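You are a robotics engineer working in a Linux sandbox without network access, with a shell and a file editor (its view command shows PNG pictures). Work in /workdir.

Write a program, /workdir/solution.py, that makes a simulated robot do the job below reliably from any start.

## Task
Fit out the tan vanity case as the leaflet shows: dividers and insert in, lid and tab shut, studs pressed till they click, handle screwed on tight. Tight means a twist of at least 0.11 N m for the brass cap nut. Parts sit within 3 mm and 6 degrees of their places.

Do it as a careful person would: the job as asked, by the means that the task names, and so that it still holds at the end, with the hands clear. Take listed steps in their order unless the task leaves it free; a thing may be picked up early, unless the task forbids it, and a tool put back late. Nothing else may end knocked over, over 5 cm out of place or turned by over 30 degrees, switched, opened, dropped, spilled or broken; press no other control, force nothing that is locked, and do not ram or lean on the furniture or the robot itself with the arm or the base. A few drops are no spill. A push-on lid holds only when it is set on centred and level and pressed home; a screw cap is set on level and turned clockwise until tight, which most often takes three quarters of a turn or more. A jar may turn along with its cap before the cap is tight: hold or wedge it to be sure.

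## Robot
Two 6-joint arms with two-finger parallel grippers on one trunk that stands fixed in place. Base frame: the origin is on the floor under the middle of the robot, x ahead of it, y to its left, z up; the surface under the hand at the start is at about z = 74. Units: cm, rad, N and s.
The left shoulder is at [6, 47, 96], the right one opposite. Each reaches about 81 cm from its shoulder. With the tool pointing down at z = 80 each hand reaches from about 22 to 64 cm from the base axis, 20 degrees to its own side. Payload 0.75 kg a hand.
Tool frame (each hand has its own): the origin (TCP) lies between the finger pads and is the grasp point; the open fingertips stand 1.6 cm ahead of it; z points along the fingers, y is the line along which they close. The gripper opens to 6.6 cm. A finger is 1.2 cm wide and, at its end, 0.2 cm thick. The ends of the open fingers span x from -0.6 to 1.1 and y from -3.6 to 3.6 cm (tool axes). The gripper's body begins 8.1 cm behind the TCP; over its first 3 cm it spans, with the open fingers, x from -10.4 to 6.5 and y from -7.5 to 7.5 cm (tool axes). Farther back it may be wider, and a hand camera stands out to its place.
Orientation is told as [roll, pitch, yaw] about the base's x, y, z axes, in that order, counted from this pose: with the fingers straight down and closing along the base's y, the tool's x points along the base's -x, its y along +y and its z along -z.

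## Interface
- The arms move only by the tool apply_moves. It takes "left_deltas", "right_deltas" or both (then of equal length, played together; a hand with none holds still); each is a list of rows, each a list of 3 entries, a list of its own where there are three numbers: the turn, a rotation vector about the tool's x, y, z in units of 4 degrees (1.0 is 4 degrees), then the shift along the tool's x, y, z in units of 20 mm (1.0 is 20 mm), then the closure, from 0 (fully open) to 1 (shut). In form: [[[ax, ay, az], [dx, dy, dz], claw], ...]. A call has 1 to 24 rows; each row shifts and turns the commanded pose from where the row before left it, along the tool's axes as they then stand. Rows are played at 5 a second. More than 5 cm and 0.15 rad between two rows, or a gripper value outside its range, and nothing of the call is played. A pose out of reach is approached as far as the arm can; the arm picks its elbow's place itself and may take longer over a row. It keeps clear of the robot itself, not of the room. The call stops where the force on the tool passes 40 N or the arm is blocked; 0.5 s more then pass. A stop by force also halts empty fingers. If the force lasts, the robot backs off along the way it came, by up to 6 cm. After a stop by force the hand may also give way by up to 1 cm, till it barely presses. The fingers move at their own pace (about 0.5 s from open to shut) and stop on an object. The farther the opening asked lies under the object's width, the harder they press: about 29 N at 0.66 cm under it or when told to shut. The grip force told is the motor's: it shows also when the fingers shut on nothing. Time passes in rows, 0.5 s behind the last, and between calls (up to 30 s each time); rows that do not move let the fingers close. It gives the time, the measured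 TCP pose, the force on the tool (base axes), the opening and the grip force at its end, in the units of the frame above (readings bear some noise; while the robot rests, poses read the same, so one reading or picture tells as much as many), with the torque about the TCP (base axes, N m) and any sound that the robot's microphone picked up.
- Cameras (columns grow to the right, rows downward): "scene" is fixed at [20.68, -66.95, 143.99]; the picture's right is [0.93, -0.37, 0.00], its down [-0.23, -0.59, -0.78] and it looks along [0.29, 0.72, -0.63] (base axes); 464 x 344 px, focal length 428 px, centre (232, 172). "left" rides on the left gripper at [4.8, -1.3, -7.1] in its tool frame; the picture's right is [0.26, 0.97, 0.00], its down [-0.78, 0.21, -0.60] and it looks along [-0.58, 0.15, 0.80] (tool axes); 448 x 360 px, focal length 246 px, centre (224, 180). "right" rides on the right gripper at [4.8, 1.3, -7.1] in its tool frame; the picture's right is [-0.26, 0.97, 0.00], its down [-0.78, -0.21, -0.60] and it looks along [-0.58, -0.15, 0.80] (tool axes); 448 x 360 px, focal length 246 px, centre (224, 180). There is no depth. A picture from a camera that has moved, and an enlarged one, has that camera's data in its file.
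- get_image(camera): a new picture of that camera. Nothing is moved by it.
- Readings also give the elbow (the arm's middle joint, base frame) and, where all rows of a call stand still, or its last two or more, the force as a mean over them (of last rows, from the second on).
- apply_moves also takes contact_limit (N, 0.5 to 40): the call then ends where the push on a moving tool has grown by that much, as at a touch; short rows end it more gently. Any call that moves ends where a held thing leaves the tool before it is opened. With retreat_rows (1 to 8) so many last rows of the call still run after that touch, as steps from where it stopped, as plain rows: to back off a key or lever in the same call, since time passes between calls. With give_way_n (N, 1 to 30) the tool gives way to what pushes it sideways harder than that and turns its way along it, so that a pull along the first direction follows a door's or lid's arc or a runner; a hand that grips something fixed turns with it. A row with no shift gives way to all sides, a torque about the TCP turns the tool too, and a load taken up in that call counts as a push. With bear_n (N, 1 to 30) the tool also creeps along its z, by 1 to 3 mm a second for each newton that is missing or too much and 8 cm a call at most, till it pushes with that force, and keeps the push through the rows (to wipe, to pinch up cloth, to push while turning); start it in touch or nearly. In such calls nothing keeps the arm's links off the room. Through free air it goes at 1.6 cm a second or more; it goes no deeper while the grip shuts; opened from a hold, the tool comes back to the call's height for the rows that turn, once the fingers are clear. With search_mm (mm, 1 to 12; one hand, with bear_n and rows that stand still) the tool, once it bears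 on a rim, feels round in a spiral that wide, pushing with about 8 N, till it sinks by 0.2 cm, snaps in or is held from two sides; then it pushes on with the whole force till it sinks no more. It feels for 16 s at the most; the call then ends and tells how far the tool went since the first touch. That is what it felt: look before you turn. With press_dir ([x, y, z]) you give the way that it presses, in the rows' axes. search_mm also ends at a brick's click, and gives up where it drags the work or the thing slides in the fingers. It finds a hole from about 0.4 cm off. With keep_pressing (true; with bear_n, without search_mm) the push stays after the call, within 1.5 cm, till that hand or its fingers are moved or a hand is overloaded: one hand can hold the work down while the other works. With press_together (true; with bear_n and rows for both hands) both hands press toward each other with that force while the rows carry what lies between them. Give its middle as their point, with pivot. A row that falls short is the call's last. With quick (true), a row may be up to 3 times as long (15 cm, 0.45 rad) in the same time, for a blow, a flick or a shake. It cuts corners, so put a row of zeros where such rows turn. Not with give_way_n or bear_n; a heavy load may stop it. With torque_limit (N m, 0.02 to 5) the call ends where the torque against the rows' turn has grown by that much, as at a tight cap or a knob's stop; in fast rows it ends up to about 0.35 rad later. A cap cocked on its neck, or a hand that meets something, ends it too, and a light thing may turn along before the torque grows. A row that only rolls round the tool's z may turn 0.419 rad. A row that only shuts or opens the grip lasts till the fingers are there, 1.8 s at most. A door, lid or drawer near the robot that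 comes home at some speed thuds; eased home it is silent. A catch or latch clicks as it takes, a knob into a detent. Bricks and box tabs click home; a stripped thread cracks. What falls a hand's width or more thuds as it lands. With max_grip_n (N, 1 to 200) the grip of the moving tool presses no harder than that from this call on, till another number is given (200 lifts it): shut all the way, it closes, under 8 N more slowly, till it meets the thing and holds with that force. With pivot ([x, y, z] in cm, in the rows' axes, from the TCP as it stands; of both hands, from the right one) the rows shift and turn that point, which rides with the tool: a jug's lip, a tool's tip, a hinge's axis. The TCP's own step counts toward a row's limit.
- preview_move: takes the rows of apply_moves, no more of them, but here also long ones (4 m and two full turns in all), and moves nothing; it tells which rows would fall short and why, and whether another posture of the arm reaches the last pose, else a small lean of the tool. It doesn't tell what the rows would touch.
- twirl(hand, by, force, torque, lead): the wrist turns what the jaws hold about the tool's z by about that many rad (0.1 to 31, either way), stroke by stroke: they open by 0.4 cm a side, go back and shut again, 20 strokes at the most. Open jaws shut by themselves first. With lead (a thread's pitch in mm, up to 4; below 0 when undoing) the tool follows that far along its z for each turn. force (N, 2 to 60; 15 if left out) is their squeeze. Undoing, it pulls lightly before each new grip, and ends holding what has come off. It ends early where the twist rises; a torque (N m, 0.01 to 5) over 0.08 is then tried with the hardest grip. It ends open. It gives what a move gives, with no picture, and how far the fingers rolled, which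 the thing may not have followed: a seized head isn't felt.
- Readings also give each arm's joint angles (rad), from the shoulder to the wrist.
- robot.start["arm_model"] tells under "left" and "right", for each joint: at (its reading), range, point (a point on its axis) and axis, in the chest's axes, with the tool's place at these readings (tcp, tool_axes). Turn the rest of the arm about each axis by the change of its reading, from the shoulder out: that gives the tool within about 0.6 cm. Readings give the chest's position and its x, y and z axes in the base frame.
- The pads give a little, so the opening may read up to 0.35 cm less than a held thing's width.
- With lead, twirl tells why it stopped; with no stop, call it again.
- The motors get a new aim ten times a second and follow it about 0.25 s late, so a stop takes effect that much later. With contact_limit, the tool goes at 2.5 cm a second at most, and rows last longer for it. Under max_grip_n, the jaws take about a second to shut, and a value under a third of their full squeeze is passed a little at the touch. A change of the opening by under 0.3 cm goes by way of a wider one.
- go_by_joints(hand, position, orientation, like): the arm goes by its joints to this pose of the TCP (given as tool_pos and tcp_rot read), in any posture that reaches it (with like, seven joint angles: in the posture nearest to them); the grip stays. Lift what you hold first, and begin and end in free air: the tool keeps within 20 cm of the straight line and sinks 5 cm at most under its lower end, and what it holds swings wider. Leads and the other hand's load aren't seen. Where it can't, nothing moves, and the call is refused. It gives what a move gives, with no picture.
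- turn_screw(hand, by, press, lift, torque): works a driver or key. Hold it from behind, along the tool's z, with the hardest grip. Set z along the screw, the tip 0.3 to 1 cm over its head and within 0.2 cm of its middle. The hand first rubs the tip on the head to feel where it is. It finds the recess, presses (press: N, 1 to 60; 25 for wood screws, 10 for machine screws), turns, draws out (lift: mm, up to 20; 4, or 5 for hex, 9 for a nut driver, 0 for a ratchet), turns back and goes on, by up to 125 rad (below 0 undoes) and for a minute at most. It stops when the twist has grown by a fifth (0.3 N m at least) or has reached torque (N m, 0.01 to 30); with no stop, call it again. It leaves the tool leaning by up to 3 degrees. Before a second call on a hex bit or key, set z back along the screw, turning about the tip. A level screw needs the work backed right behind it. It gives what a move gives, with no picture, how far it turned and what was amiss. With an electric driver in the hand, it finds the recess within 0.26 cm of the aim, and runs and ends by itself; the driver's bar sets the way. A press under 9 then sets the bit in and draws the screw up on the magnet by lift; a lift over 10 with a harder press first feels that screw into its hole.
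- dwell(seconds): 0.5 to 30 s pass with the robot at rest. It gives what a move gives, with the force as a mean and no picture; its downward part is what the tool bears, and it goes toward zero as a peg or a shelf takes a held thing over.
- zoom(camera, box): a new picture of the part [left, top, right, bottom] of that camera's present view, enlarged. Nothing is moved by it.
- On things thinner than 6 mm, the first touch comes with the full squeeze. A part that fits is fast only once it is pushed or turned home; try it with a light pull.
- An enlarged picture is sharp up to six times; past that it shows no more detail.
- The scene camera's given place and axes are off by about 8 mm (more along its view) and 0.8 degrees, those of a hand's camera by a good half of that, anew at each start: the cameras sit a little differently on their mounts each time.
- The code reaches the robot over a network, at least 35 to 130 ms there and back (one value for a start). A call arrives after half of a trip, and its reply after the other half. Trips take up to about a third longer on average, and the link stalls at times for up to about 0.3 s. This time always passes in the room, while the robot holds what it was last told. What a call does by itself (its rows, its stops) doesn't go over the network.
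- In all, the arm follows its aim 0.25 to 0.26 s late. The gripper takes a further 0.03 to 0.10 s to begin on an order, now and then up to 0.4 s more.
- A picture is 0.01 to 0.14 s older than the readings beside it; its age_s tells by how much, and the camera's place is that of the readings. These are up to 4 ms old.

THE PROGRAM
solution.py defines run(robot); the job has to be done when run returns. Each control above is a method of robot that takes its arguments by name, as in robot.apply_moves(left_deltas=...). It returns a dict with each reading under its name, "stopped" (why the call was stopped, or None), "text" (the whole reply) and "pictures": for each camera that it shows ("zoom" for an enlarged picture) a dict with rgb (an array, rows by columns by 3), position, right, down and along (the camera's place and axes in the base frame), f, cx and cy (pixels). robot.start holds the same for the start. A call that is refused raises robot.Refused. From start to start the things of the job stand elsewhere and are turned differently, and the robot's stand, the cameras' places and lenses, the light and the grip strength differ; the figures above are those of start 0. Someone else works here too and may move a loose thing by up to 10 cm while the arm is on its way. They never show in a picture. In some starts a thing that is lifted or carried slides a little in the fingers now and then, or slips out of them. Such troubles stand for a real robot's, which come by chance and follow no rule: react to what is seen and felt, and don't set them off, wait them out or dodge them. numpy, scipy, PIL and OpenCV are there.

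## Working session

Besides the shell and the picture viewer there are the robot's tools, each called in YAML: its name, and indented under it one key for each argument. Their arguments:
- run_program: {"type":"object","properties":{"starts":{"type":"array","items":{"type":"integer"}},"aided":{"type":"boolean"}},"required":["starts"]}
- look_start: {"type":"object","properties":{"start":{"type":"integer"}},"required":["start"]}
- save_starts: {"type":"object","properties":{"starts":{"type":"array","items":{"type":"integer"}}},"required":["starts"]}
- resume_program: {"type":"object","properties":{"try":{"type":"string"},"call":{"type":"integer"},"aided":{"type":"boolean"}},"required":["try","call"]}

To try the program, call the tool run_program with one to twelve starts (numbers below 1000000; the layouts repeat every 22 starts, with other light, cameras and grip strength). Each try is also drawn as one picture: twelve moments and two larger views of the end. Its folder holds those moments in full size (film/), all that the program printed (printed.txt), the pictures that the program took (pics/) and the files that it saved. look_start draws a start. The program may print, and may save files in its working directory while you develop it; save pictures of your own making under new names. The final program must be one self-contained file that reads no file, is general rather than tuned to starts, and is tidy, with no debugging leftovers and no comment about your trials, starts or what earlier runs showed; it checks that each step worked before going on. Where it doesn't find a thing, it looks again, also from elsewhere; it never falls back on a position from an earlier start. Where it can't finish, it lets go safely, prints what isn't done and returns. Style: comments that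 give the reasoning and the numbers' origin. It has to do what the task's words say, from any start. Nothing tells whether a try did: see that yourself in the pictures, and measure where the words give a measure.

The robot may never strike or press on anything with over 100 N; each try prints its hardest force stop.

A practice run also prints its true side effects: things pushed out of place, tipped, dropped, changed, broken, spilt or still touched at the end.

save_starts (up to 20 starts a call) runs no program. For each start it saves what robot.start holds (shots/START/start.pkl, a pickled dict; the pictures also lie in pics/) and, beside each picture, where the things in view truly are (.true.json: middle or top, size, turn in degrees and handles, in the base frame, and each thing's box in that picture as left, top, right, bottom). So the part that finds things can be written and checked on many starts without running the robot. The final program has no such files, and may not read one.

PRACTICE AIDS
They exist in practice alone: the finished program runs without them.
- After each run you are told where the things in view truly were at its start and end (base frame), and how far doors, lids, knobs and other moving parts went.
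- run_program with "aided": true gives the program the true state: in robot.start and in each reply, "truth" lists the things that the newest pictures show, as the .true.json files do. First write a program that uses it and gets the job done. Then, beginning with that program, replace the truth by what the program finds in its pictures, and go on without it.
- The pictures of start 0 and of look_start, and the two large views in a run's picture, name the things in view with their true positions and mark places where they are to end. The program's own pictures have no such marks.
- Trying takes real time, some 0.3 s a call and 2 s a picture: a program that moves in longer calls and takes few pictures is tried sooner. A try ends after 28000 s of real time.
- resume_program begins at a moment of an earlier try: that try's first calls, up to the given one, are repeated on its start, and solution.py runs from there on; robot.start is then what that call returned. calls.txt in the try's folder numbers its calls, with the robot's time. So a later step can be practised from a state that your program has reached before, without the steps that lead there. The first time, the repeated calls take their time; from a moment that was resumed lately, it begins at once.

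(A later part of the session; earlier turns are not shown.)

```bash
cd /workdir; cat src/55_find*; cat build/harness.py; cat tools/dev tools/fk tools/o tools/sum; cat tools/fake.py
```

```text
# ---------------------------------------------------------------- finding things

ROOM = np.array([[16, -58, TABLE - 1], [78, 66, TABLE + 25]])     # the part of the table that the arms can reach


class Votes:
    """A grid over a box of space that tells how much each cell looks like something in the views that
    show it. judge(view, colours, expected) gives each pixel's likeness and the weight of its vote;
    expected is the material of the known thing that the pixel should show."""

    def __init__(self, views, known, box, cell, judge):
        self.low, self.cell = box[0], cell
        self.places = np.stack(np.meshgrid(*[np.arange(a, b, cell) for a, b in box.T], indexing="ij"), -1)
        flat = self.places.reshape(len(self.places), -1, 3).astype(np.float32)
        total, count = np.zeros((2,) + flat.shape[:2], np.float32)
        for view in views:
            coarse = np.mgrid[1.5:view.size[0]:4, 1.5:view.size[1]:4].T
            depth, expected = [
                np.kron(values.reshape(coarse.shape[:2]), np.ones((4, 4)))[:view.size[1], :view.size[0]] for values in
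                cast(view.camera[:3, 3], view.rays(coarse).reshape(-1, 3), known + fingers_in(view))[:2]]
            like, weight = judge(view.rgb / view.arm.white, expected)
            local = cv2.transform(flat, inv(view.camera)[:3])
            pixels = local[..., :2] / np.maximum(local[..., 2:], 0.1) * view.f + view.centre.astype(np.float32)
            seen = cv2.remap(np.dstack([like, weight, np.minimum(depth, 999)]).astype(np.float32), pixels, None,
                             cv2.INTER_NEAREST)
            weight = seen[..., 1] * (np.einsum("...i,...i", local, local) < seen[..., 2] ** 2) * (local[..., 2] > 3)
            total, count = total + weight * seen[..., 0], count + weight
        self.share, self.count = [values.reshape(self.places.shape[:3]) for values in (total / (count + 0.5), count)]

    def at(self, points):
        return ndimage.map_coordinates(self.share, np.moveaxis(points - self.low, -1, 0) / self.cell, order=1)


def votes_for(shape, views, known, box, cell):
    """Votes for a shape's materials. Pixels that a known thing of such a material explains don't vote."""
    wanted = list({piece.material for piece in shape.core.pieces} - {DARK})

    def judge(colours, expected):
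        explained = cv2.dilate(np.isin(expected, wanted).astype(np.uint8), np.ones((5, 5)))
        return materials(colours)[..., wanted].max(2), 1 - explained

    return Votes(views, known, box, cell, judge)


def guesses(shape, votes, tilt, count):
    """Up to count distinct poses, with scores, at which a shape is well voted for and the space round it
    is not. It lies tipped by tilt about its length, or anyhow if that is None. The search is by
    evolution: the better of many random poses are kept and varied by ever smaller steps."""
    chance = np.random.default_rng(0)
    solid, halo = shape.layer(-0.3, 0, 60), shape.layer(1.2 * votes.cell, 2 * votes.cell + 0.05 * shape.radius, 60)

    def score(T):
        return votes.at(moved(T, solid)).mean(-1) - 0.7 * votes.at(moved(T, halo)).mean(-1)

    number = int(500 * shape.radius)
    odds = votes.share.ravel().astype(float) ** 6 + 1e-12
    if shape.radius < 2:              # small parts may touch, so each is searched for from the middle of its own box
        odds *= norm(votes.places - votes.places.mean((0, 1, 2))).ravel() < 0.8
    seeds = chance.choice(votes.places.reshape(-1, 3), number, p=odds / odds.sum())
    R = (Rotation.random(number, 0).as_matrix() if tilt is None else rz(chance.uniform(0, 7, number)) @ rx(tilt))
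    T = pose(R, seeds) @ pose(p=-chance.choice(solid, number))
    freedom = np.r_[1, 1, 1, np.array([tilt is None, tilt is None, 1]) * 1.5 / shape.radius] * votes.cell
    scores = score(T)
    for keep, step in zip(np.geomspace(number / 10, 12, 14).astype(int), np.geomspace(2, 0.15, 14)):
        T = T[np.argsort(-scores)[:keep], None]
        change = chance.normal(size=(keep, 12, 6)) * np.linspace(0, step, 12)[:, None] * freedom
        middle = pose(p=moved(T, [shape.middle])[..., 0, :])
        T = middle @ twist(change) @ inv(middle) @ T
        scores = score(T)
        T, scores = T[np.arange(keep), scores.argmax(1)], scores.max(1)
    found = []
    for k in np.argsort(-scores):
        if all(shape.distance(moved(inv(other) @ T[k], shape.corners)).max() > 1.5 * votes.cell for _, other in found):
            found.append((scores[k], T[k]))
    return found[:count]


def best_views(views, place, known, count=10):
    """The views that show a place largest, with nothing in front of it."""
    def shows(view):
        sight = place - view.camera[:3, 3]
        return (view.holds(view.project(place), 10) and view.local(place)[2] > 3
                and cast(view.camera[:3, 3], unit(sight[None]), known + fingers_in(view))[0][0] > norm(sight) - 1)

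    return sorted(filter(shows, views), key=lambda view: view.local(place)[2] / view.f)[:count]


def find(shapes, views, known, box, tilts=(0, np.pi / 2, np.pi, None)):
    """The thing of one of these shapes that best explains what the views show in a box, or None."""
    cell = 0.2 if shapes[0].radius < 2 else 0.5 if shapes[0].radius < 11 else 0.8
    votes, best, top = votes_for(shapes[0], views, known, box, cell), None, 0

    def refine(thing, count, reach):
        lean = 0.02 if tilt_of(thing.T) < 0.1 else 0.15
        shown = best_views(views, thing.middle, known, count) if len(views) > count else views
        thing.quality = fit(thing, shown, known, [reach] * 3 + [lean, lean, 0.15], reach)
        return thing.quality

    for tilt, shape in itertools.product(tilts, shapes):
        if tilt != 0 and best and best.quality > 0.62:
            break
        for score, T in guesses(shape.core, votes, tilt, 3):
            if score > 0.12 and score / 2 + 0.75 > top:
                thing = Thing(shape, T)
                merit = refine(thing, 4, 2 * cell) + score / 2 - 0.05 * (tilt != 0)      # in doubt, it stands upright
                if merit > top:
                    best, top = thing, merit
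    return best if best and refine(best, 10, 1.5 * cell) > 0.22 else None


def brass_spots(views, known, box):
    """Places where something small and brassy lies, the likeliest first."""
    votes = votes_for(STUD, views, known, box, 0.5)
    blob = ndimage.gaussian_filter(votes.share, 0.8) - 0.7 * ndimage.gaussian_filter(votes.share, 3.0)
    peaks = (blob == ndimage.maximum_filter(blob, 5)) & (blob > 0.15)
    return votes.places[peaks][np.argsort(-blob[peaks])]


def around(place, half):
    return place + np.outer([-1, 1], half * np.ones(3))


def inside(place, box):
    return ((place > box[0]) & (place < box[1])).all()
"""Development wrapper: logs calls, compares estimates with the truth, saves checkpoints."""
import pickle,sys,traceback,time,os
import numpy as np, lib
from lib import *
def _reg():
    r={k:v for k,v in vars(lib).items() if isinstance(v,lib.Shape)}; r.update({'STOOD%d'%i:v for i,v in enumerate(lib.STOOD.values())}); return r
def dump(o,f):
    ids={id(v):k for k,v in _reg().items()}
    class P(pickle.Pickler):
        def persistent_id(s,x): return 'robot' if isinstance(x,Log) else ids.get(id(x))
    with open(f,'wb') as h: P(h).dump(o)
def undump(f,robot=None):
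    r=_reg(); r['robot']=robot
    class U(pickle.Unpickler):
        def persistent_load(s,k): return r[k]
    return U(open(f,'rb')).load()
LET={STUD:'S',NUT:'N',COLLAR:'C',LONG:'Lo',SHORT:'Sh',INSERT:'In',HANDLE:'Ha',OPEN:'Ca',AJAR:'Ca',SHUT:'Ca'}
TRUE={'S':('corner stud',.85),'N':('cap nut',1),'C':('collar',.35),'Lo':('long divider',2.2),'Sh':('short divider',2.2),'In':('insert',1.3),'Ha':('leather handle',1.5),'Ca':('vanity case',3.9)}
class Log:
    def __init__(s, robot):
        s.robot = robot; s.start = robot.start; s.Refused = robot.Refused; s.n0=0
        s.log = [('start', {}, s.strip(robot.start))]; s.truth=robot.start.get('truth'); s.t=0
    def strip(s, r):
        r = dict(r); r['pictures'] = {k: {a: b for a, b in v.items() if a != 'rgb'} for k, v in r.get('pictures', {}).items()}
        return r
    def __getattr__(s, n):
        if n.startswith('__'): raise AttributeError(n)
        def f(**k):
            r = getattr(s.robot, n)(**k); s.log.append((n, k, s.strip(r))); s.truth=r.get('truth') or s.truth; s.t=r.get('time',s.t)
            if r.get('stopped') or r.get('heard'): s.note('!!',r.get('stopped') or '',r.get('heard') or '')
            return r
        return f
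    def fmt(s,a):
        if isinstance(a,lib.Thing):
            k=LET.get(kind_of(a),'?'); n,h=TRUE.get(k,('??',0)); c=moved(a.T,[[0,0,h]])[0]; o='%s%s y%.1f t%.0f'%(k,s.fmt(c),yaw_of(a.T)/DEG,tilt_of(a.T)/DEG)
            l=[t for t in s.truth or [] if t['name'].endswith(n)]
            if l:
                t=min(l,key=lambda t:norm(c-t['centre'])); o+=' (true %s y%s t%s)'%(s.fmt(np.array(t['centre'])),t.get('yaw',''),t.get('tilt',''))
            return o
        if isinstance(a,np.ndarray): return '['+' '.join(('%.2f'%x).rstrip('0').rstrip('.') for x in a.ravel())+']'
        return '%.2f'%a if isinstance(a,float) else str(a)
    def note(s,*a): print('#%d %.0fs'%(s.n0+len(s.log)-1,s.t),*map(s.fmt,a))
def main(robot,body):
    L=Log(robot); out=sys.stdout; sys.stdout=open('out.txt','w',buffering=1); lib.note=L.note
    def checkpoint(job,tag):
        n=L.n0+len(L.log)-1; dump((job,L.start),'ck_%04d.pkl'%n); L.note('=====',tag,'cpu %.0f'%time.process_time()); pickle.dump(L.log,open('log.pkl','wb'))
    lib.checkpoint=checkpoint
    try: body(L)
    except Exception: print(traceback.format_exc()[-1800:])
    finally: L.note('end cpu %.0f'%time.process_time()); pickle.dump(L.log,open('log.pkl','wb')); sys.stdout=out
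def resume(L,f):
    job,L.start=undump(f,L); L.n0=int(f[-8:-4]); return job
def job(robot,skip=(),only=None,ck=None,first=None,last=None,tries=3,go_on=True,pre=None):
    lib.cv2.setNumThreads(1)
    def body(L):
        if ck:
            f=ck
            if not isinstance(ck,str):   # several candidates: the one whose arm stands as this robot's
                q=np.array(robot.start['left_joint angles'])[JOINTS]; f=min(ck,key=lambda f:abs(undump('/workdir/runs/'+f)[0].left.q-q).max())
            J=resume(L,'/workdir/runs/'+f); k0=J.at if first is None else first
        else: J=lib.Job(L); k0=0
        if pre: pre(J)
        for k,(name,step) in enumerate(J.steps()):
            if k<k0 or k in skip or (last is not None and k>last): continue
            J.at=k
            if k: lib.checkpoint(J,'%d %s'%(k,name))
            if not J.attempt(name,step,tries):
                L.note('FAILED',name)
                if k in (0,1,5) or not go_on: break
                if not J.attempt('hands',lambda again:J.empty_hands(),2): break
        J.at=99; lib.checkpoint(J,'end'); J.attempt('hands',lambda again:J.empty_hands(),2)
    main(robot,body)
#!/bin/bash
# freeze the library and write a development solution.py:  tools/dev "<python expr options>"
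cd /workdir; tools/mk; d=/workdir/frozen/$(date +%H%M%S); mkdir -p $d; cp build/lib.py build/harness.py $d/
cat > solution.py <<F
import os,sys
for k in ('OMP_NUM_THREADS','OPENBLAS_NUM_THREADS','MKL_NUM_THREADS'): os.environ[k]='1'
sys.path.insert(0,'$d')
import harness
S=int(os.getcwd().split("start")[-1].split("_")[0]) if "start" in os.getcwd() else -1
def run(robot): harness.job(robot,$1)
F
python -c "import ast;ast.parse(open('build/lib.py').read())" && python -m pyflakes build/lib.py 2>/dev/null | grep -v "'note'"
echo $d
#!/bin/bash
cd /workdir; tools/mk; cd build; export OMP_NUM_THREADS=1 OPENBLAS_NUM_THREADS=1
a=; b=; for s in "$@"; do f=$(ls /workdir/runs/*_start$s/ck_00[78]?.pkl | sort -t/ -k4,4r -k5,5 | head -1); t="$a $f"; a=$b; b=$t; done
CK="$a" python - <../tools/fake.py & CK="$b" python - <../tools/fake.py; wait
#!/bin/bash
# tools/o run [from-call] [to-call]
sed 's/  */ /g; s/ (the readings.*//' /workdir/runs/$1/out.txt | grep -v calibration | awk -v a=${2:-0} -v b=${3:-99999} '/^#/{n=substr($1,2)+0} n>=a&&n<=b' | cut -c1-180
#!/bin/bash
# tools/sum NNN : setbacks and ends of all tries of a run
for d in $(ls -dv /workdir/runs/$1_*); do echo "-- $(basename $d) $(tail -1 $d/out.txt) pecks $(grep -c ' peck' $d/out.txt) relays $(grep -c ' relay' $d/out.txt)"; awk '/^#/{n=$1} !/^#/||/FAILED|stopped/{print n,$0}' $d/out.txt | sed 's/  */ /g; s/ (the readings.*//' | cut -c1-150; done
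# kinematic stand-in with believing "perception": catches coding errors and planner dead ends. usage: fake.py ckfile... ; env V=1 for notes
from dev import *
import harness, traceback
class Fake:
    class Refused(Exception): pass
    def __init__(s,J,start):
        s.J,s.start,s.t,s.n=J,start,0,0; s.r=dict(J.left.reply); s.r.update({k:v for k,v in J.right.reply.items() if k.startswith('right')}); s.cmd={a.name:a.command.copy() for a in J.arms}; s.q={a.name:a.q.copy() for a in J.arms}; s.gap={a.name:a.gap for a in J.arms}; s.shut={a.name:False for a in J.arms}; s.turned=0
        for a in J.arms: a.robot=s
    def apply_moves(s,**k):
        s.n+=1; s.r['stopped']=None
        for A in s.J.arms:
            h=A.name
            if h+'_deltas' not in k: continue
            assert 1<=len(k[h+'_deltas'])<=24
            for a,t,c in k[h+'_deltas']:
                assert norm(t)*2<=5 and norm(a)*4*DEG<=(0.15 if any(a[:2]) or any(t) else .419) and 0<=c<=1,(a,t,c)
                s.cmd[h]=s.cmd[h]@pose(turn(np.array(a)*4*DEG),np.array(t)*2); q=A.unchain(s.cmd[h]); assert not np.isnan(q).any()
                assert abs(q-s.q[h]).max()<1.5,('jump',q,s.q[h])
                s.q[h]=np.clip(s.q[h],2*q-A.aim_for(q,np.ones(6)),2*q-A.aim_for(q,-np.ones(6))); s.t+=.2
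                if 'torque_limit' in k:
                    s.turned+=abs(a[2])*4*DEG
                    if s.turned>33: s.turned=0; s.r['stopped']='torque'; s.cmd[h]=A.chain(s.q[h])[2]; break
            tip=A.tip(s.q[h])[:3,3]
            if c<1: s.gap[h]=6.6*(1-c)
            elif not s.shut[h]:
                t=min((t for t in s.J.bench.things if t.shape is not SEAT),key=lambda t:t.distance(tip[None])[0]-.9*(t.shape is NUT))
                s.gap[h]=2.9 if k.get('max_grip_n',200)<50 else 0 if len(k[h+'_deltas'])>1 else (1.4 if tip[2]>86 else .5) if t is s.J.case else GRIPS[kind_of(t)][0]-.1
            s.shut[h]=c==1
            T=A.chain(s.q[h])[2]; s.r.update({h+'_tool_pos':T[:3,3],h+'_tcp_rot':Rotation.from_matrix(T[:3,:3]@DOWN).as_euler('xyz'),h+'_joint angles':np.insert(s.q[h],2,0),h+'_opening':s.gap[h],h+'_torque':[0,0,.2]})
        s.t+=.65; s.r['time']=s.t; s.r['heard']='click snap'; return dict(s.r)
    def get_image(s,camera,box=None):
        A=s.J.arms[camera=='right']; C=A.chain(s.q[camera])[2]@A.told_mount; p=dict(s.start['pictures'][camera],right=C[:3,0],down=C[:3,1],along=C[:3,2],position=C[:3,3]); s.t+=.3
        return {'pictures':{camera:p,'zoom':p}}
    zoom=get_image
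def believe(t,views,others,spread,reach=.5,hands=True):
    assert len(spread)==6 and len(views); c=J.case; ang=-turn_vector((inv(c.T)@t.T)[:3,:3])[0]; lid=LID_OPEN*(c.shape is OPEN)
    if t.shape is OPEN and c.shape is not OPEN: return .1
    if t.shape is BARE_LID: return .6-.2*abs(ang-lid)
    if t.shape is TAB: return .6-.2*abs((ang-lid-TAB_OPEN*(c.shape is not SHUT)+np.pi)%(2*np.pi)-np.pi)
    return .6
lib.fit=believe; lib.Watcher.count_brass=lambda s,v,b:None
L=harness.Log.__new__(harness.Log); L.truth=None; L.log=[0]; L.n0=L.t=0
for f in os.environ['CK'].split():
    J,start=undump(f); F=Fake(J,start); ev=[]; t0=time.time()
    lib.note=L.note if os.environ.get('V') else lambda *a:ev.append('%s%.0f'%(a[1][0],a[2]) if a[0]=='relay' else '%.0f'%a[1] if a[0]=='fetch' else '')
    for name,step in list(J.steps())[J.at:]:
        ev.append(name.split()[-1][:4] if name[:3]=='the' else name[:4])
        if not J.attempt(name,step,1): J.attempt('hands',lambda again:J.empty_hands(),1)
    J.empty_hands(); print(f.split('/')[-2],' '.join(filter(None,ev)),'| %.0f s, cpu %.0f'%(F.t,time.time()-t0))
```

```bash
cd /workdir; ls runs | tr '\n' ' '; time tools/fk 0 1 2 3 4 5 6 7 8 9 10 11; cat build/dev.py
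```

```text
002_start0 003_start3 004_start3 004_start5 005_start5 006_start5 007_start5 008_start5 009_start5 010_start5 011_start5 012_start5 012_start9 013_start9 014_start5 015_start5 016_start5 017_start5 018_start5 019_start5 020_start5 021_start5 022_start5 023_start5 024_start5 025_start0 025_start1 025_start10 025_start11 025_start2 025_start4 025_start6 025_start7 025_start8 025_start9 026_start0 026_start1 026_start10 026_start3 026_start5 026_start6 026_start8 026_start9 027_start6 028_start0 028_start1 028_start11 028_start2 028_start3 028_start5 028_start7 028_start9 cap nut 2: neither hand can take the cap nut
028_start0 stan l1 divi 0 divi 0 inse 0 lid tab stud 2 stud inf r1 0 stud inf r2 0 stud 1 coll 1 coll inf r2 1 hand 1 cap  inf r1 0 cap  inf | 879 s, cpu 13
028_start2 stan divi 0 divi 0 inse 0 lid tab stud 0 stud 0 stud 0 stud inf l6 6 coll 3 coll 7 r2 1 hand 0 cap  inf r1 0 cap  inf r4 0 | 958 s, cpu 12
026_start6 stan divi 0 divi 0 inse 0 lid tab stud 0 stud 0 stud 2 stud 3 coll 0 coll 0 hand 0 cap  0 cap  2 | 785 s, cpu 13
the insert: no clear way for the left arm
collar 1: neither hand can take the collar
collar 2: neither hand can take the collar
026_start8 stan l1 divi 0 divi 0 inse 0 lid tab stud 0 stud inf r4 0 stud inf r3 0 stud inf r2 0 coll inf coll inf hand 0 cap  inf r6 2 cap  inf r2 0 | 958 s, cpu 18
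026_start10 stan l2 divi 0 divi 1 inse 0 lid tab stud 0 stud 0 stud 3 stud inf r1 0 coll 1 coll 1 hand 0 cap  0 cap  inf r1 0 | 902 s, cpu 15
028_start1 stan l0 divi 0 divi 0 inse 0 lid tab stud 0 stud 0 stud 3 stud inf r1 0 coll 0 coll inf r9 1 hand 0 cap  0 cap  inf l5 1 | 962 s, cpu 13
028_start3 stan divi 0 divi 0 inse 0 lid tab stud 0 stud 0 stud 0 stud inf r2 0 coll inf r1 1 coll inf r1 1 hand 0 cap  inf r0 0 cap  inf r1 0 | 994 s, cpu 13
028_start5 stan divi 0 divi 0 inse 0 lid tab stud 0 stud 0 stud 0 stud inf r4 0 coll 4 coll 4 hand 0 cap  inf r1 0 cap  inf r1 0 | 922 s, cpu 13
028_start7 stan divi 0 divi 0 inse 0 lid tab stud 0 stud 0 stud 0 stud inf r1 0 coll 0 coll inf r2 0 hand 4 cap  0 cap  inf r1 0 | 912 s, cpu 14
collar 2: neither hand can take the collar
028_start9 stan divi 0 divi 0 inse 0 lid tab stud 0 stud 0 stud 0 stud 3 coll 0 coll inf hand 2 cap  0 cap  inf r7 0 | 814 s, cpu 12
the lid: the left hand can't get at the case
collar 2: neither hand can take the collar
028_start11 divi 0 divi 0 inse 0 lid tab stud 0 stud 1 stud 2 stud 3 coll 1 coll inf hand 0 cap  0 cap  0 | 698 s, cpu 9
import sys,os,glob,pickle,time,json
sys.path.insert(0,'/workdir/build')
import lib
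from lib import *
np.set_printoptions(precision=2,suppress=True,linewidth=200)
lib.note=lambda *a:None
def TP(x,y,z,yaw=0,pit=0,rol=0): return pose(rz(yaw*DEG)@ry(pit*DEG)@rx(rol*DEG)@DOWN,[x,y,z])
class Stub: pass
def load(d,arms=None):
    "views of a run, with the arms given or fresh ones"
    d='/workdir/runs/'+d; log=pickle.load(open(d+'/log.pkl','rb'))
    if arms is None:
        R=Stub(); R.start=log[0][2]; arms=[Arm(R,h) for h in('left','right')]
        for A in arms: A.robot=None
    fs=sorted((f for f in glob.glob(d+'/pics/*.png') if int(os.path.basename(f).split('_')[0])>0),key=lambda f:int(os.path.basename(f).split('_')[0]))
    fs=fs[len(fs)-sum(bool(r['pictures']) for n,k,r in log[1:]):]
    V=[];i=0
    for n,k,r in log:
        if 'left_tool_pos' in r:
            for A in arms: A.read(r)
        if r['pictures'] and n!='start':
            f=fs[i]; i+=1
            if k['camera']=='scene': continue
            p=dict(list(r['pictures'].values())[0]); p['rgb']=cv2.imread(f)[...,::-1].copy()
            v=View(arms[k['camera']=='right'],p); v.file=f; v.n=int(os.path.basename(f).split('_')[0]); v.truth=r.get('truth'); V.append(v)
    return arms,V,log
def survey(d,fresh=False):
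    f='/workdir/tmp/sv_%s.pkl'%d
    if os.path.exists(f) and not fresh: return pickle.load(open(f,'rb'))
    arms,V,log=load(d); V=V[:38]
    for A in arms: A.white=table_colour([v for v in V if v.arm is A])
    X=calibrate(arms,V); tr={}
    for n,k,r in log:
        for t in r.get('truth') or []: tr[(t['name'],)+tuple(np.round(t['centre']))]=t
    out=(arms,V,X,list(tr.values())); pickle.dump(out,open(f,'wb')); return out
RUNS=['025_start%d'%s for s in(0,1,2,6,7,8,9,10)]+['004_start3','004_start5']
STAND = Shape([block((-5, 5), (-3.6, 3.6), (0, 0.6), WOOD)]+ [block((-3.5, 3.5), (y - 0.25, y + 0.25), (0.6, 2), WOOD) for y in (-2.7, -1.7, 1.7, 2.7)])
def true_things(tr,case=OPEN):
    K={'vanity case':(case,3.9,0),'long divider':(LONG,2.2,0),'short divider':(SHORT,2.2,0),'insert':(INSERT,1.3,0),'leather handle':(HANDLE,1.5,0),'collar':(COLLAR,.35,0),'cap nut':(NUT,1,0),'corner stud':(STUD,.85,0),'divider stand':(STAND,1,90)}
    out=[]
    for t in tr:
        for k,(s,h,a) in K.items():
            if t['name'].endswith(k):
                th=Thing(s,pose(rz(((t.get('yaw') or 0)+a)*DEG),np.array(t['centre'])-[0,0,h])); th.name=k; th.tilt=t.get('tilt') or 0; out.append(th)
    return out
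def draw(v,things,k=2):
    im=cv2.resize(v.rgb[...,::-1],None,fx=k,fy=k,interpolation=cv2.INTER_CUBIC); im=np.clip(im*(150/v.arm.white.max()),0,255).astype(np.uint8); al=things+fingers_in(v)
    for th in al:
        e=th.shape.edges; P=moved(th.T,e[:,0]); r=P-v.camera[:3,3]; f=np.einsum('nkj,nj->nk',e[:,2:]@th.T[:3,:3].T,r)
        m=((f[:,0]*f[:,1]<0)|(th.shape.kinds<0))&v.holds(v.project(P))
        if not m.any(): continue
        d,_,_=cast(v.camera[:3,3],unit(r[m]),al)
        for u in v.project(P[m][d>norm(r[m])-0.15]): cv2.circle(im,tuple(np.round(((u+.5)*k-.5)*16).astype(int).tolist()),14,(0,255,0),-1,cv2.LINE_AA,4)
    cv2.putText(im,str(getattr(v,'n','')),(3,14),0,.5,(0,255,255)); return im
def sheet(ims,cols,f='/workdir/tmp/m.png'):
    ims=list(ims); ims+=[ims[0]*0]*(-len(ims)%cols); cv2.imwrite(f,np.vstack([np.hstack(ims[i:i+cols]) for i in range(0,len(ims),cols)]))
def tune(make,p0,sets,names=None,iters=4,reach=0.3,sig=0.15):
    """Fit shape parameters. sets: list of (thing, views, others, spread, hands). Edge points are assumed to keep to their plane."""
    p=np.array(p0,float)
    for it in range(iters):
        sh=make(p); alt=[make(p+0.02*e) for e in np.eye(len(p))]; H=np.eye(len(p))/sig**2; g=-(p-p0)/sig**2; Q=[]
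        for t,views,others,spread,hands in sets:
            t.shape=sh; Q.append(fit(t,views,others,spread,reach,hands)); A=[];B=[];r=[];w=[]
            for v in views:
                o=[x for x in others if x is not t]+fingers_in(v)*hands; s=Scan(t,v,o,reach)
                if len(s.points)<4: continue
                m=s.peaks*np.exp(-.5*(s.places*s.step/max(s.scale*reach/(it+1.5),1.2))**2); b=m.argmax(1); rows=np.arange(len(b))
                u=v.project(moved(t.T,s.points)); cols=[]
                for a in [sh]+alt:
                    P=moved(t.T,a.edges[:,0]); f=np.einsum('nkj,nj->nk',a.edges[:,2:]@t.T[:3,:3].T,P-v.camera[:3,3]); k=(f[:,0]*f[:,1]<0)|(a.kinds<0)
                    d=norm(s.points[:,None]-a.edges[k,0][None]); j=d.argmin(1); cols.append(np.clip(((v.project(P[k][j])-u)*s.normals).sum(1)/s.step/0.02,-2*s.scale/s.step,2*s.scale/s.step))
                A.append(np.array(cols[1:]).T); B.append(s.motion); r.append(s.places[rows,b]); w.append(m[rows,b]/np.hypot(.5,.025*s.scale/s.step)**2/4)
            if not A: continue
            A,B,r,w=np.vstack(A),np.vstack(B),np.concatenate(r),np.concatenate(w)
            Bi=inv(B.T@(B*w[:,None])+np.diag(np.array(spread,float)**-2)); AB=A.T@(B*w[:,None])
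            H+=A.T@(A*w[:,None])-AB@Bi@AB.T; g+=A.T@(w*r)-AB@Bi@(B.T@(w*r))
        p=p+np.linalg.solve(H,g); print('q %.3f'%np.mean(Q),np.round(p,3).tolist())
    print('sd',np.round(np.sqrt(np.diag(inv(H))),3).tolist())
    for t,*_ in sets: t.shape=make(p)
    return p
def crop(v,p,h=3.5):
    u=v.project(p); s=v.f/v.local(p)[2]*h*2/150
    im=cv2.warpAffine(v.rgb[...,::-1],np.array([[s,0,u[0]-75*s],[0,s,u[1]-75*s]]),(150,150),flags=cv2.INTER_CUBIC|cv2.WARP_INVERSE_MAP); return np.clip(im*(150/v.arm.white.max()),0,255).astype(np.uint8)
def mosaic(V,k=5):
    g=np.stack(np.meshgrid(np.arange(ROOM[0,0],ROOM[1,0],1/k)-.4,np.arange(ROOM[0,1],ROOM[1,1],1/k)-.4,[74.],indexing='ij'),-1)[:,:,0]; o=[]
    for v in V:
        u=v.project(g); im=cv2.remap(v.rgb/v.arm.white,u.astype(np.float32),None,1); im[~v.holds(u)|(im.max(2)<.35)]=np.nan; o.append(im)
    import warnings; warnings.simplefilter('ignore')
    return np.clip(np.nan_to_num(np.nanmedian(o,0))[...,::-1]*150,0,255).astype(np.uint8)

from harness import dump,undump,LET
def replay(run,h='left'):
    "per call: (index, aim, q, reply)"
    log=pickle.load(open('/workdir/runs/%s/log.pkl'%run,'rb')); R=Stub(); R.start=log[0][2]; A=Arm(R,h); out={}
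    for i,(n,k,r) in enumerate(log):
        if n!='apply_moves': continue
        for a,t,c in k.get(h+'_deltas',[]): A.command=A.command@pose(turn(np.array(a)*4*DEG),np.array(t)*2)
        A.read(r)
        if r['stopped']: A.resync()
        out[i]=(A.unchain(A.command),A.q.copy(),r)
    return A,outls: cannot access '/workdir/runs/*_start4/ck_00[78]?.pkl': No such file or directory

real	1m13.767s
user	2m21.500s
sys	0m2.209s
```

```bash
cd /workdir; tools/dev ""
```

```text
/workdir/frozen/033455
```

run_program:
  starts: [3,5,6,10]
  aided: true

```text
start 3: the program ran to its end; ended at 1424 s after 896 calls; force stops 3, the hardest at 46 N; side effects: none; picture: runs/029_start3/film.png
truly, at the start (base frame, cm): tan vanity case middle [54.0, 5.3, 77.9], turned 95.0 degrees; long divider middle [30.8, 26.4, 76.8], turned 19.0 degrees; short divider middle [32.2, 22.2, 76.8], turned 19.0 degrees; cream jewellery insert middle [37.5, 2.6, 75.3], turned -117.0 degrees; leather handle middle [50.4, 23.7, 75.5], turned -4.0 degrees; brass handle collar middle [48.2, -14.2, 75.3], turned -15.0 degrees; brass handle collar middle [31.1, -27.5, 74.3], turned -152.0 degrees; brass cap nut middle [26.9, -15.2, 75.0], turned 175.0 degrees; brass cap nut middle [58.3, -20.9, 75.0], turned 167.0 degrees; brass corner stud middle [24.6, -0.5, 74.8], turned 128.0 degrees; brass corner stud middle [23.0, -4.4, 74.8], turned -76.0 degrees; brass corner stud middle [33.4, 16.6, 74.8], turned -19.0 degrees; brass corner stud middle [55.5, -7.3, 74.8], turned 81.0 degrees; closing tab middle [44.8, 4.5, 94.7], turned to 85.0 degrees (shut 0.0, open 100.0); vanity case lid middle [46.5, 4.6, 87.1], turned to 102.0 degrees (shut 0.0, open 102.0); divider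 stand middle [31.5, 24.3, 75.0], turned -71.0 degrees
truly, at the end (base frame, cm): tan vanity case middle [51.4, 35.1, 77.9], turned 11.0 degrees; leather handle middle [51.4, 35.0, 85.4], turned 11.0 degrees; brass handle collar middle [57.3, 36.2, 83.6], turned 154.0 degrees; brass handle collar middle [45.5, 34.0, 83.6], turned -130.0 degrees; brass cap nut middle [45.5, 34.0, 85.3], turned -45.0 degrees; brass cap nut middle [57.3, 36.2, 85.3], turned 141.0 degrees; brass corner stud middle [59.5, 32.5, 83.5], turned 36.0 degrees; brass corner stud middle [44.8, 29.7, 83.5], turned 13.0 degrees; brass corner stud middle [52.7, 16.1, 74.8], turned 103.0 degrees; brown oil bottle middle [30.8, 43.3, 77.3], turned -90.0 degrees; white cleaner bottle middle [30.8, 49.3, 77.7], turned -90.0 degrees; white paint trough middle [28.7, -39.5, 75.5], turned -90.0 degrees; grey suede eraser middle [24.8, 46.3, 75.5], turned -94.0 degrees; vanity case lid middle [51.4, 35.1, 82.5], turned to -0.0 degrees (shut 0.0, open 102.0); roller cheek middle [43.5, -40.5, 76.3], turned -90.0 degrees; roller cheek middle [43.5, -33.5, 76.3], turned -90.0 degrees
truly, parts that move: closing tab turns from 0 (shut) to 100 (open) degrees: 85 at the start, 0 to 100 on the way, 0 at the end; vanity case lid turns from 0 (shut) to 102 (open) degrees: 102 at the start, -0 to 102 on the way, -0 at the end

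start 5: the program ran to its end; ended at 1239 s after 757 calls; force stops 6, the hardest at 48 N; side effects: none; picture: runs/029_start5/film.png
truly, at the start (base frame, cm): tan vanity case middle [44.9, 18.1, 77.9], turned 84.0 degrees; long divider middle [47.1, 39.4, 76.8], turned 2.0 degrees; short divider middle [47.3, 35.0, 76.8], turned 2.0 degrees; cream jewellery insert middle [30.6, 9.2, 75.3], turned -100.0 degrees; leather handle middle [30.7, 29.3, 75.5], turned -60.0 degrees; brass handle collar middle [58.9, 6.9, 74.3], turned -120.0 degrees; brass handle collar middle [36.9, -14.5, 75.3], turned -136.0 degrees; brass cap nut middle [45.6, -12.4, 76.0], turned -23.0 degrees; brass cap nut middle [59.3, -21.5, 75.0], turned -102.0 degrees; brass corner stud middle [63.3, -13.0, 74.8], turned 66.0 degrees; brass corner stud middle [39.9, -0.3, 74.8], turned 6.0 degrees; brass corner stud middle [26.4, -3.8, 74.8], turned -98.0 degrees; brass corner stud middle [42.5, 5.5, 74.8], turned 170.0 degrees; closing tab middle [35.7, 19.1, 94.7], turned to 85.0 degrees (shut 0.0, open 100.0); vanity case lid middle [37.4, 19.0, 87.1], turned to 102.0 degrees (shut 0.0, open 102.0); divider stand middle [47.2, 37.2, 75.0], turned -88.0 degrees
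truly, at the end (base frame, cm): tan vanity case middle [47.2, 23.3, 77.9], turned 173.0 degrees; cream jewellery insert middle [30.1, 9.9, 75.3], turned -89.0 degrees; leather handle middle [47.2, 23.3, 85.4], turned -8.0 degrees; brass handle collar middle [53.1, 22.5, 83.6], turned -119.0 degrees; brass handle collar middle [41.2, 24.0, 83.6], turned -68.0 degrees; brass cap nut middle [41.3, 24.1, 85.3], turned -54.0 degrees; brass cap nut middle [53.2, 22.6, 85.3], turned -79.0 degrees; brass corner stud middle [63.3, -13.0, 74.8], turned 66.0 degrees; brass corner stud middle [39.3, 20.2, 83.5], turned 68.0 degrees; brass corner stud middle [55.2, 26.5, 83.5], turned -41.0 degrees; brass corner stud middle [54.2, 18.4, 83.5], turned 153.0 degrees; brown oil bottle middle [30.8, 48.3, 77.3], turned -90.0 degrees; white paint trough middle [28.7, -34.5, 75.5], turned -90.0 degrees; trough lid middle [27.5, -45.8, 75.2], turned -90.0 degrees; white cleaner bottle middle [30.8, 54.3, 77.7], turned -90.0 degrees; grey suede eraser middle [24.8, 51.3, 75.5], turned -94.0 degrees
truly, parts that move: closing tab turns from 0 (shut) to 100 (open) degrees: 85 at the start, 0 to 100 on the way, 0 at the end; vanity case lid turns from 0 (shut) to 102 (open) degrees: 102 at the start, -0 to 102 on the way, -0 at the end

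start 6: the program ran to its end; ended at 1636 s after 1056 calls; force stops 6, the hardest at 49 N; side effects: none; picture: runs/029_start6/film.png
truly, at the start (base frame, cm): tan vanity case middle [52.3, 15.9, 77.9], turned 134.0 degrees; long divider middle [52.1, 35.5, 76.8], turned -35.0 degrees; short divider middle [49.5, 31.9, 76.8], turned -35.0 degrees; cream jewellery insert middle [27.2, 20.6, 75.3], turned -90.0 degrees; leather handle middle [30.0, 38.5, 75.5], turned 152.0 degrees; brass handle collar middle [28.5, -5.1, 74.3], turned 65.0 degrees; brass handle collar middle [37.6, 8.1, 74.3], turned -26.0 degrees; brass cap nut middle [39.1, -1.9, 76.0], turned 139.0 degrees; brass cap nut middle [31.4, 7.6, 75.0], turned -169.0 degrees; brass corner stud middle [57.5, 2.8, 74.8], turned 106.0 degrees; brass corner stud middle [36.3, -11.8, 74.8], turned 149.0 degrees; brass corner stud middle [36.2, 14.8, 74.8], turned 170.0 degrees; closing tab middle [45.7, 9.5, 94.7], turned to 85.0 degrees (shut 0.0, open 100.0); vanity case lid middle [47.0, 10.7, 87.1], turned to 102.0 degrees (shut 0.0, open 102.0); fittings board middle [40.5, -4.5, 74.5], turned -90.0 degrees; brown oil bottle middle [30.8, 53.3, 77.3], turned -90.0 degrees
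truly, at the end (base frame, cm): tan vanity case middle [46.3, 21.6, 77.9], turned 134.0 degrees; cream jewellery insert middle [28.5, 21.9, 75.3], turned -91.0 degrees; leather handle middle [46.3, 21.6, 85.4], turned 133.0 degrees; brass handle collar middle [42.1, 26.0, 83.6], turned 112.0 degrees; brass cap nut middle [42.2, 25.9, 85.3], turned 97.0 degrees; brass cap nut middle [50.5, 17.3, 85.3], turned 160.0 degrees; brass corner stud middle [44.1, 29.8, 83.5], turned 161.0 degrees; brass corner stud middle [57.5, 2.8, 74.8], turned 106.0 degrees; brass corner stud middle [40.3, 41.7, 74.8], turned 51.0 degrees; grey suede eraser middle [24.8, 56.3, 75.5], turned -94.0 degrees; brown oil bottle middle [30.8, 53.3, 77.3], turned -90.0 degrees; white cleaner bottle middle [30.8, 59.3, 77.7], turned -90.0 degrees; trough lid middle [27.5, -40.8, 75.2], turned -90.0 degrees; horsehair brush middle [27.8, 65.3, 75.5], turned -88.0 degrees; white paint trough middle [28.7, -29.5, 75.5], turned -90.0 degrees; roller base middle [41.2, -43.0, 78.0], turned -90.0 degrees
truly, parts that move: closing tab turns from 0 (shut) to 100 (open) degrees: 85 at the start, 0 to 100 on the way, 0 at the end; vanity case lid turns from 0 (shut) to 102 (open) degrees: 102 at the start, -0 to 102 on the way, -0 at the end

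start 10: the program ran to its end; ended at 2438 s after 1961 calls; force stops 3, the hardest at 43 N; side effects: none; picture: runs/029_start10/film.png
truly, at the start (base frame, cm): tan vanity case middle [54.3, 18.0, 77.9], turned 8.0 degrees; long divider middle [54.5, 40.9, 76.8], turned 23.0 degrees; short divider middle [56.2, 36.9, 76.8], turned 23.0 degrees; cream jewellery insert middle [28.5, 16.5, 75.3], turned -80.0 degrees; leather handle middle [35.9, 40.4, 75.5], turned -37.0 degrees; brass handle collar middle [45.4, 4.4, 74.3], turned 155.0 degrees; brass handle collar middle [39.6, 13.5, 74.3], turned -179.0 degrees; brass corner stud middle [40.6, 21.9, 74.8], turned -164.0 degrees; brass corner stud middle [42.9, -19.0, 74.8], turned 8.0 degrees; brass corner stud middle [55.6, 2.2, 74.8], turned -175.0 degrees; closing tab middle [53.0, 27.1, 94.7], turned to 85.0 degrees (shut 0.0, open 100.0); fittings board middle [40.5, -4.5, 74.5], turned -90.0 degrees; vanity case lid middle [53.3, 25.4, 87.1], turned to 102.0 degrees (shut 0.0, open 102.0); roller cheek middle [43.5, -23.5, 76.3], turned -90.0 degrees; white paint trough middle [28.7, -29.5, 75.5], turned -90.0 degrees; roller cheek middle [43.5, -30.5, 76.3], turned -90.0 degrees
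truly, at the end (base frame, cm): tan vanity case middle [46.7, 22.4, 77.9], turned -9.0 degrees; short divider middle [52.6, 46.4, 74.2], turned 40.0 degrees; cream jewellery insert middle [28.1, 20.3, 75.3], turned 91.0 degrees; leather handle middle [32.7, 6.3, 75.5], turned -2.0 degrees; brass handle collar middle [45.4, 4.4, 74.3], turned 155.0 degrees; brass handle collar middle [52.6, 21.4, 83.6], turned 147.0 degrees; brass cap nut middle [44.1, 36.3, 75.0], turned -147.0 degrees; brass corner stud middle [42.9, -19.0, 74.8], turned 8.0 degrees; brass corner stud middle [55.6, 2.2, 74.8], turned -175.0 degrees; trough lid middle [27.5, -40.8, 75.2], turned -90.0 degrees; brown oil bottle middle [30.8, 53.3, 77.3], turned -90.0 degrees; white paint trough middle [28.7, -29.5, 75.5], turned -90.0 degrees; roller base middle [41.2, -43.0, 78.0], turned -90.0 degrees; roller cheek middle [43.5, -30.5, 76.3], turned -90.0 degrees; vanity case lid middle [46.7, 22.4, 82.5], turned to -0.0 degrees (shut 0.0, open 102.0); black bearing keeper middle [34.5, -56.8, 75.8], turned -90.0 degrees
truly, parts that move: closing tab turns from 0 (shut) to 100 (open) degrees: 85 at the start, -0 to 85.1 on the way, 0 at the end; vanity case lid turns from 0 (shut) to 102 (open) degrees: 102 at the start, -0 to 102 on the way, -0 at the end
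```

```bash
cd /workdir; tools/sum 029
```

```text
-- 029_start3 #896 1424s end cpu 94 pecks 12 relays 6
#384 #384 632s !! stopped in row 2 (left hand): the force on the tool passed its limit at 44 N
#384 stud 4: the left arm was stopped: stopped in row 2 (left hand): the force on the tool passed its limit at 44 N
#399 #399 647s !! stopped in row 3 (left hand): the force on the tool passed its limit at 44 N
#399 stud 4: the left arm was stopped: stopped in row 3 (left hand): the force on the tool passed its limit at 44 N
#427 #427 675s !! stopped in row 3 (left hand): the force on the tool passed its limit at 46 N
#427 stud 4: the left arm was stopped: stopped in row 3 (left hand): the force on the tool passed its limit at 46 N
#427 #427 675s FAILED stud 4
#454 #454 718s !! stopped in row 8 (right hand): the held thing left the tool; the commanded pose is now the measured one 
#454 collar 1: the right arm was stopped: stopped in row 8 (right hand): the held thing left the tool; the commanded pose is now the measured one
#693 #693 1122s !! stopped in row 22 (left hand): the torque grew by the amount asked; the commanded pose is now the measured one 
#834 #834 1334s !! stopped in row 13 (left hand): the torque grew by the amount asked; the commanded pose is now the measured one 
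-- 029_start5 #757 1239s end cpu 76 pecks 11 relays 2
#187 #187 338s !! stopped in row 5 (left hand): the force on the tool passed its limit at 43 N
#187 the insert: the left arm was stopped: stopped in row 5 (left hand): the force on the tool passed its limit at 43 N
#198 #198 356s !! stopped in row 9 (left hand): the force on the tool passed its limit at 40 N
#198 the insert: the left arm was stopped: stopped in row 9 (left hand): the force on the tool passed its limit at 40 N
#207 #207 371s !! stopped in row 7 (left hand): the force on the tool passed its limit at 40 N
#207 the insert: the left arm was stopped: stopped in row 7 (left hand): the force on the tool passed its limit at 40 N
#207 #207 371s FAILED the insert
#333 #333 584s !! stopped in row 3 (left hand): the force on the tool passed its limit at 48 N
#333 stud 3: the left arm was stopped: stopped in row 3 (left hand): the force on the tool passed its limit at 48 N
#344 #344 596s !! stopped in row 4 (left hand): the force on the tool passed its limit at 43 N
#344 stud 3: the left arm was stopped: stopped in row 4 (left hand): the force on the tool passed its limit at 43 N
#356 #356 608s !! stopped in row 4 (left hand): the force on the tool passed its limit at 43 N
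#356 stud 3: the left arm was stopped: stopped in row 4 (left hand): the force on the tool passed its limit at 43 N
#356 #356 608s FAILED stud 3
#602 #602 1012s !! stopped in row 3 (left hand): the torque grew by the amount asked; the commanded pose is now the measured one 
#718 #718 1196s !! stopped in row 20 (left hand): the torque grew by the amount asked; the commanded pose is now the measured one 
-- 029_start6 #1055 1636s end cpu 162 pecks 30 relays 0
#182 #182 311s !! stopped in row 5 (left hand): the force on the tool passed its limit at 41 N
#182 the insert: the left arm was stopped: stopped in row 5 (left hand): the force on the tool passed its limit at 41 N
#189 #189 323s !! stopped in row 10 (left hand): the force on the tool passed its limit at 40 N
#189 the insert: the left arm was stopped: stopped in row 10 (left hand): the force on the tool passed its limit at 40 N
#197 #197 335s !! stopped in row 9 (left hand): the force on the tool passed its limit at 40 N
#197 the insert: the left arm was stopped: stopped in row 9 (left hand): the force on the tool passed its limit at 40 N
#197 #197 335s FAILED the insert
#302 #302 512s !! stopped in row 5 (left hand): the force on the tool passed its limit at 40 N
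#302 stud 2: the left arm was stopped: stopped in row 5 (left hand): the force on the tool passed its limit at 40 N
#378 stud 2: the stud did not find its place
#440 stud 2: the stud did not find its place
#441 #441 658s FAILED stud 2
#506 #506 763s !! stopped in row 2 (left hand): the force on the tool passed its limit at 49 N
#506 stud 4: the left arm was stopped: stopped in row 2 (left hand): the force on the tool passed its limit at 49 N
#563 stud 4: the stud did not find its place
#607 #607 862s !! stopped in row 4 (left hand): the force on the tool passed its limit at 47 N
#607 stud 4: the left arm was stopped: stopped in row 4 (left hand): the force on the tool passed its limit at 47 N
#607 #607 862s FAILED stud 4
#785 #785 1136s !! stopped in row 13 (left hand): the torque grew by the amount asked; the commanded pose is now the measured one 
#894 #894 1311s !! stopped in row 9 (left hand): the held thing left the tool; the commanded pose is now the measured one 
#900 cap nut 2: the fingers missed the cap nut
#1005 cap nut 2: no loose cap nut was found
#1005 )
#1005 ~~~~~~~~~~^^^^^^^^^^^^^^^^^^^^^^^^^^^^^^^^^^^^^^^^^^^^^^^^^^^^^^
#1005 File "/workdir/frozen/033455/lib.py", line 1574, in fetch
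#1005 part = self.locate(kind)
#1005 File "/workdir/frozen/033455/lib.py", line 1383, in locate
#1005 look = next(looks, None)
#1005 File "/workdir/frozen/033455/lib.py", line 1325, in wider_looks
#1005 yield self.tour(), ROOM
#1005 ~~~~~~~~~^^
#1005 File "/workdir/frozen/033455/lib.py", line 1236, in tour
#1005 arm.follow(q[None])
#1005 ~~~~~~~~~~^^^^^^^^^
#1005 File "/workdir/frozen/033455/lib.py", line 256, in follow
#1005 self.play(self.aims_along(path, pace))
#1005 ~~~~~~~~~^^^^^^^^^^^^^^^^^^^^^^^^^^^^^
#1005 File "/workdir/frozen/033455/lib.py", line 235, in play
#1005 if not self.send(aims, **options):
#1005 ~~~~~~~~~^^^^^^^^^^^^^^^^^
#1005 File "/workdir/frozen/033455/lib.py", line 232, in send
#1005 return all(self.call(self.rows(part), **options) for part in np.array_split(aims, -(-len(aims) // 24)))
#1005 File "/workdir/frozen/033455/lib.py", line 232, in <genexpr>
#1005 return all(self.call(self.rows(part), **options) for part in np.array_split(aims, -(-len(aims) // 24)))
#1005 ~~~~~~~~~^^^^^^^^^^^^^^^^^^^^^^^^^^^^
#1005 File "/workdir/frozen/033455/lib.py", line 221, in call
#1005 self.read(self.robot.apply_moves(**{self.name + "_deltas": rows}, **options))
#1005 ~~~~~~~~~~~~~~~~~~~~~~^^^^^^^^^^^^^^^^^^^^^^^^^^^^^^^^^^^^^^^^^^^^
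#1005 File "/workdir/frozen/033455/harness.py", line 29, in f
#1005 r = getattr(s.robot, n)(**k); s.log.append((n, k, s.strip(r))); s.truth=r.get('truth') or s.truth; s.t=r.get('time',s.t)
#1005 return self._answer()
#1005 ~~~~~~~~~~~~^^
#1005 raise Refused(got["refused"])
#1005 Refused: row 1 steps farther than a row can; nothing moved
#1005 
-- 029_start10 #1961 2438s end cpu 99 pecks 110 relays 4
#182 #182 312s !! stopped in row 7 (left hand): the force on the tool passed its limit at 40 N
#182 the short divider: the left arm was stopped: stopped in row 7 (left hand): the force on the tool passed its limit at 40 N
#191 the short divider: the short divider caught on the way in
#201 the short divider: the short divider caught on the way in
#202 #202 343s FAILED the short divider
#228 the insert: the fingers shut to 0.00 cm, not on the insert
#267 #267 457s !! stopped in row 6 (left hand): the force on the tool passed its limit at 43 N
#267 the insert: the left arm was stopped: stopped in row 6 (left hand): the force on the tool passed its limit at 43 N
#277 #277 486s !! stopped in row 1 (left hand): the force on the tool passed its limit at 40 N
#277 the insert: the left arm was stopped: stopped in row 1 (left hand): the force on the tool passed its limit at 40 N
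#277 #277 486s FAILED the insert
#301 #301 535s !! stopped in row 17 (left hand): the held thing left the tool; the commanded pose is now the measured one thud
#301 the lid: the left arm was stopped: stopped in row 17 (left hand): the held thing left the tool; the commanded pose is now the measured one
#410 stud 1: the stud did not find its place
#488 stud 1: the stud did not find its place
#566 stud 1: the stud did not find its place
#567 #567 858s FAILED stud 1
#594 stud 2: the fingers shut to 0.00 cm, not on the stud
#685 stud 2: the stud did not find its place
#763 stud 2: the stud did not find its place
#764 #764 1085s FAILED stud 2
#815 stud 3: the fingers shut to 0.00 cm, not on the stud
#857 stud 3: the fingers shut to 0.23 cm, not on the stud
#875 stud 3: the fingers shut to 0.23 cm, not on the stud
#875 #875 1243s FAILED stud 3
#894 stud 4: the fingers shut to 0.23 cm, not on the stud
#902 stud 4: neither hand can take the stud
#906 stud 4: neither hand can take the stud
#906 #906 1296s FAILED stud 4
#995 collar 1: the collar did not find its place
#1067 collar 1: the collar did not find its place
#1145 collar 1: the collar did not find its place
#1146 #1146 1544s FAILED collar 1
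#1231 collar 2: the collar did not find its place
#1340 the handle: the handle did not find its place
#1412 the handle: the handle did not find its place
#1484 the handle: the handle did not find its place
#1485 #1485 1930s FAILED the handle
#1577 cap nut 1: the cap nut did not find its place
#1655 cap nut 1: the cap nut did not find its place
#1727 cap nut 1: the cap nut did not find its place
#1728 #1728 2182s FAILED cap nut 1
#1824 cap nut 2: the cap nut did not find its place
#1881 cap nut 2: the cap nut did not find its place
#1947 cap nut 2: the cap nut did not find its place
#1948 #1948 2416s FAILED cap nut 2
```

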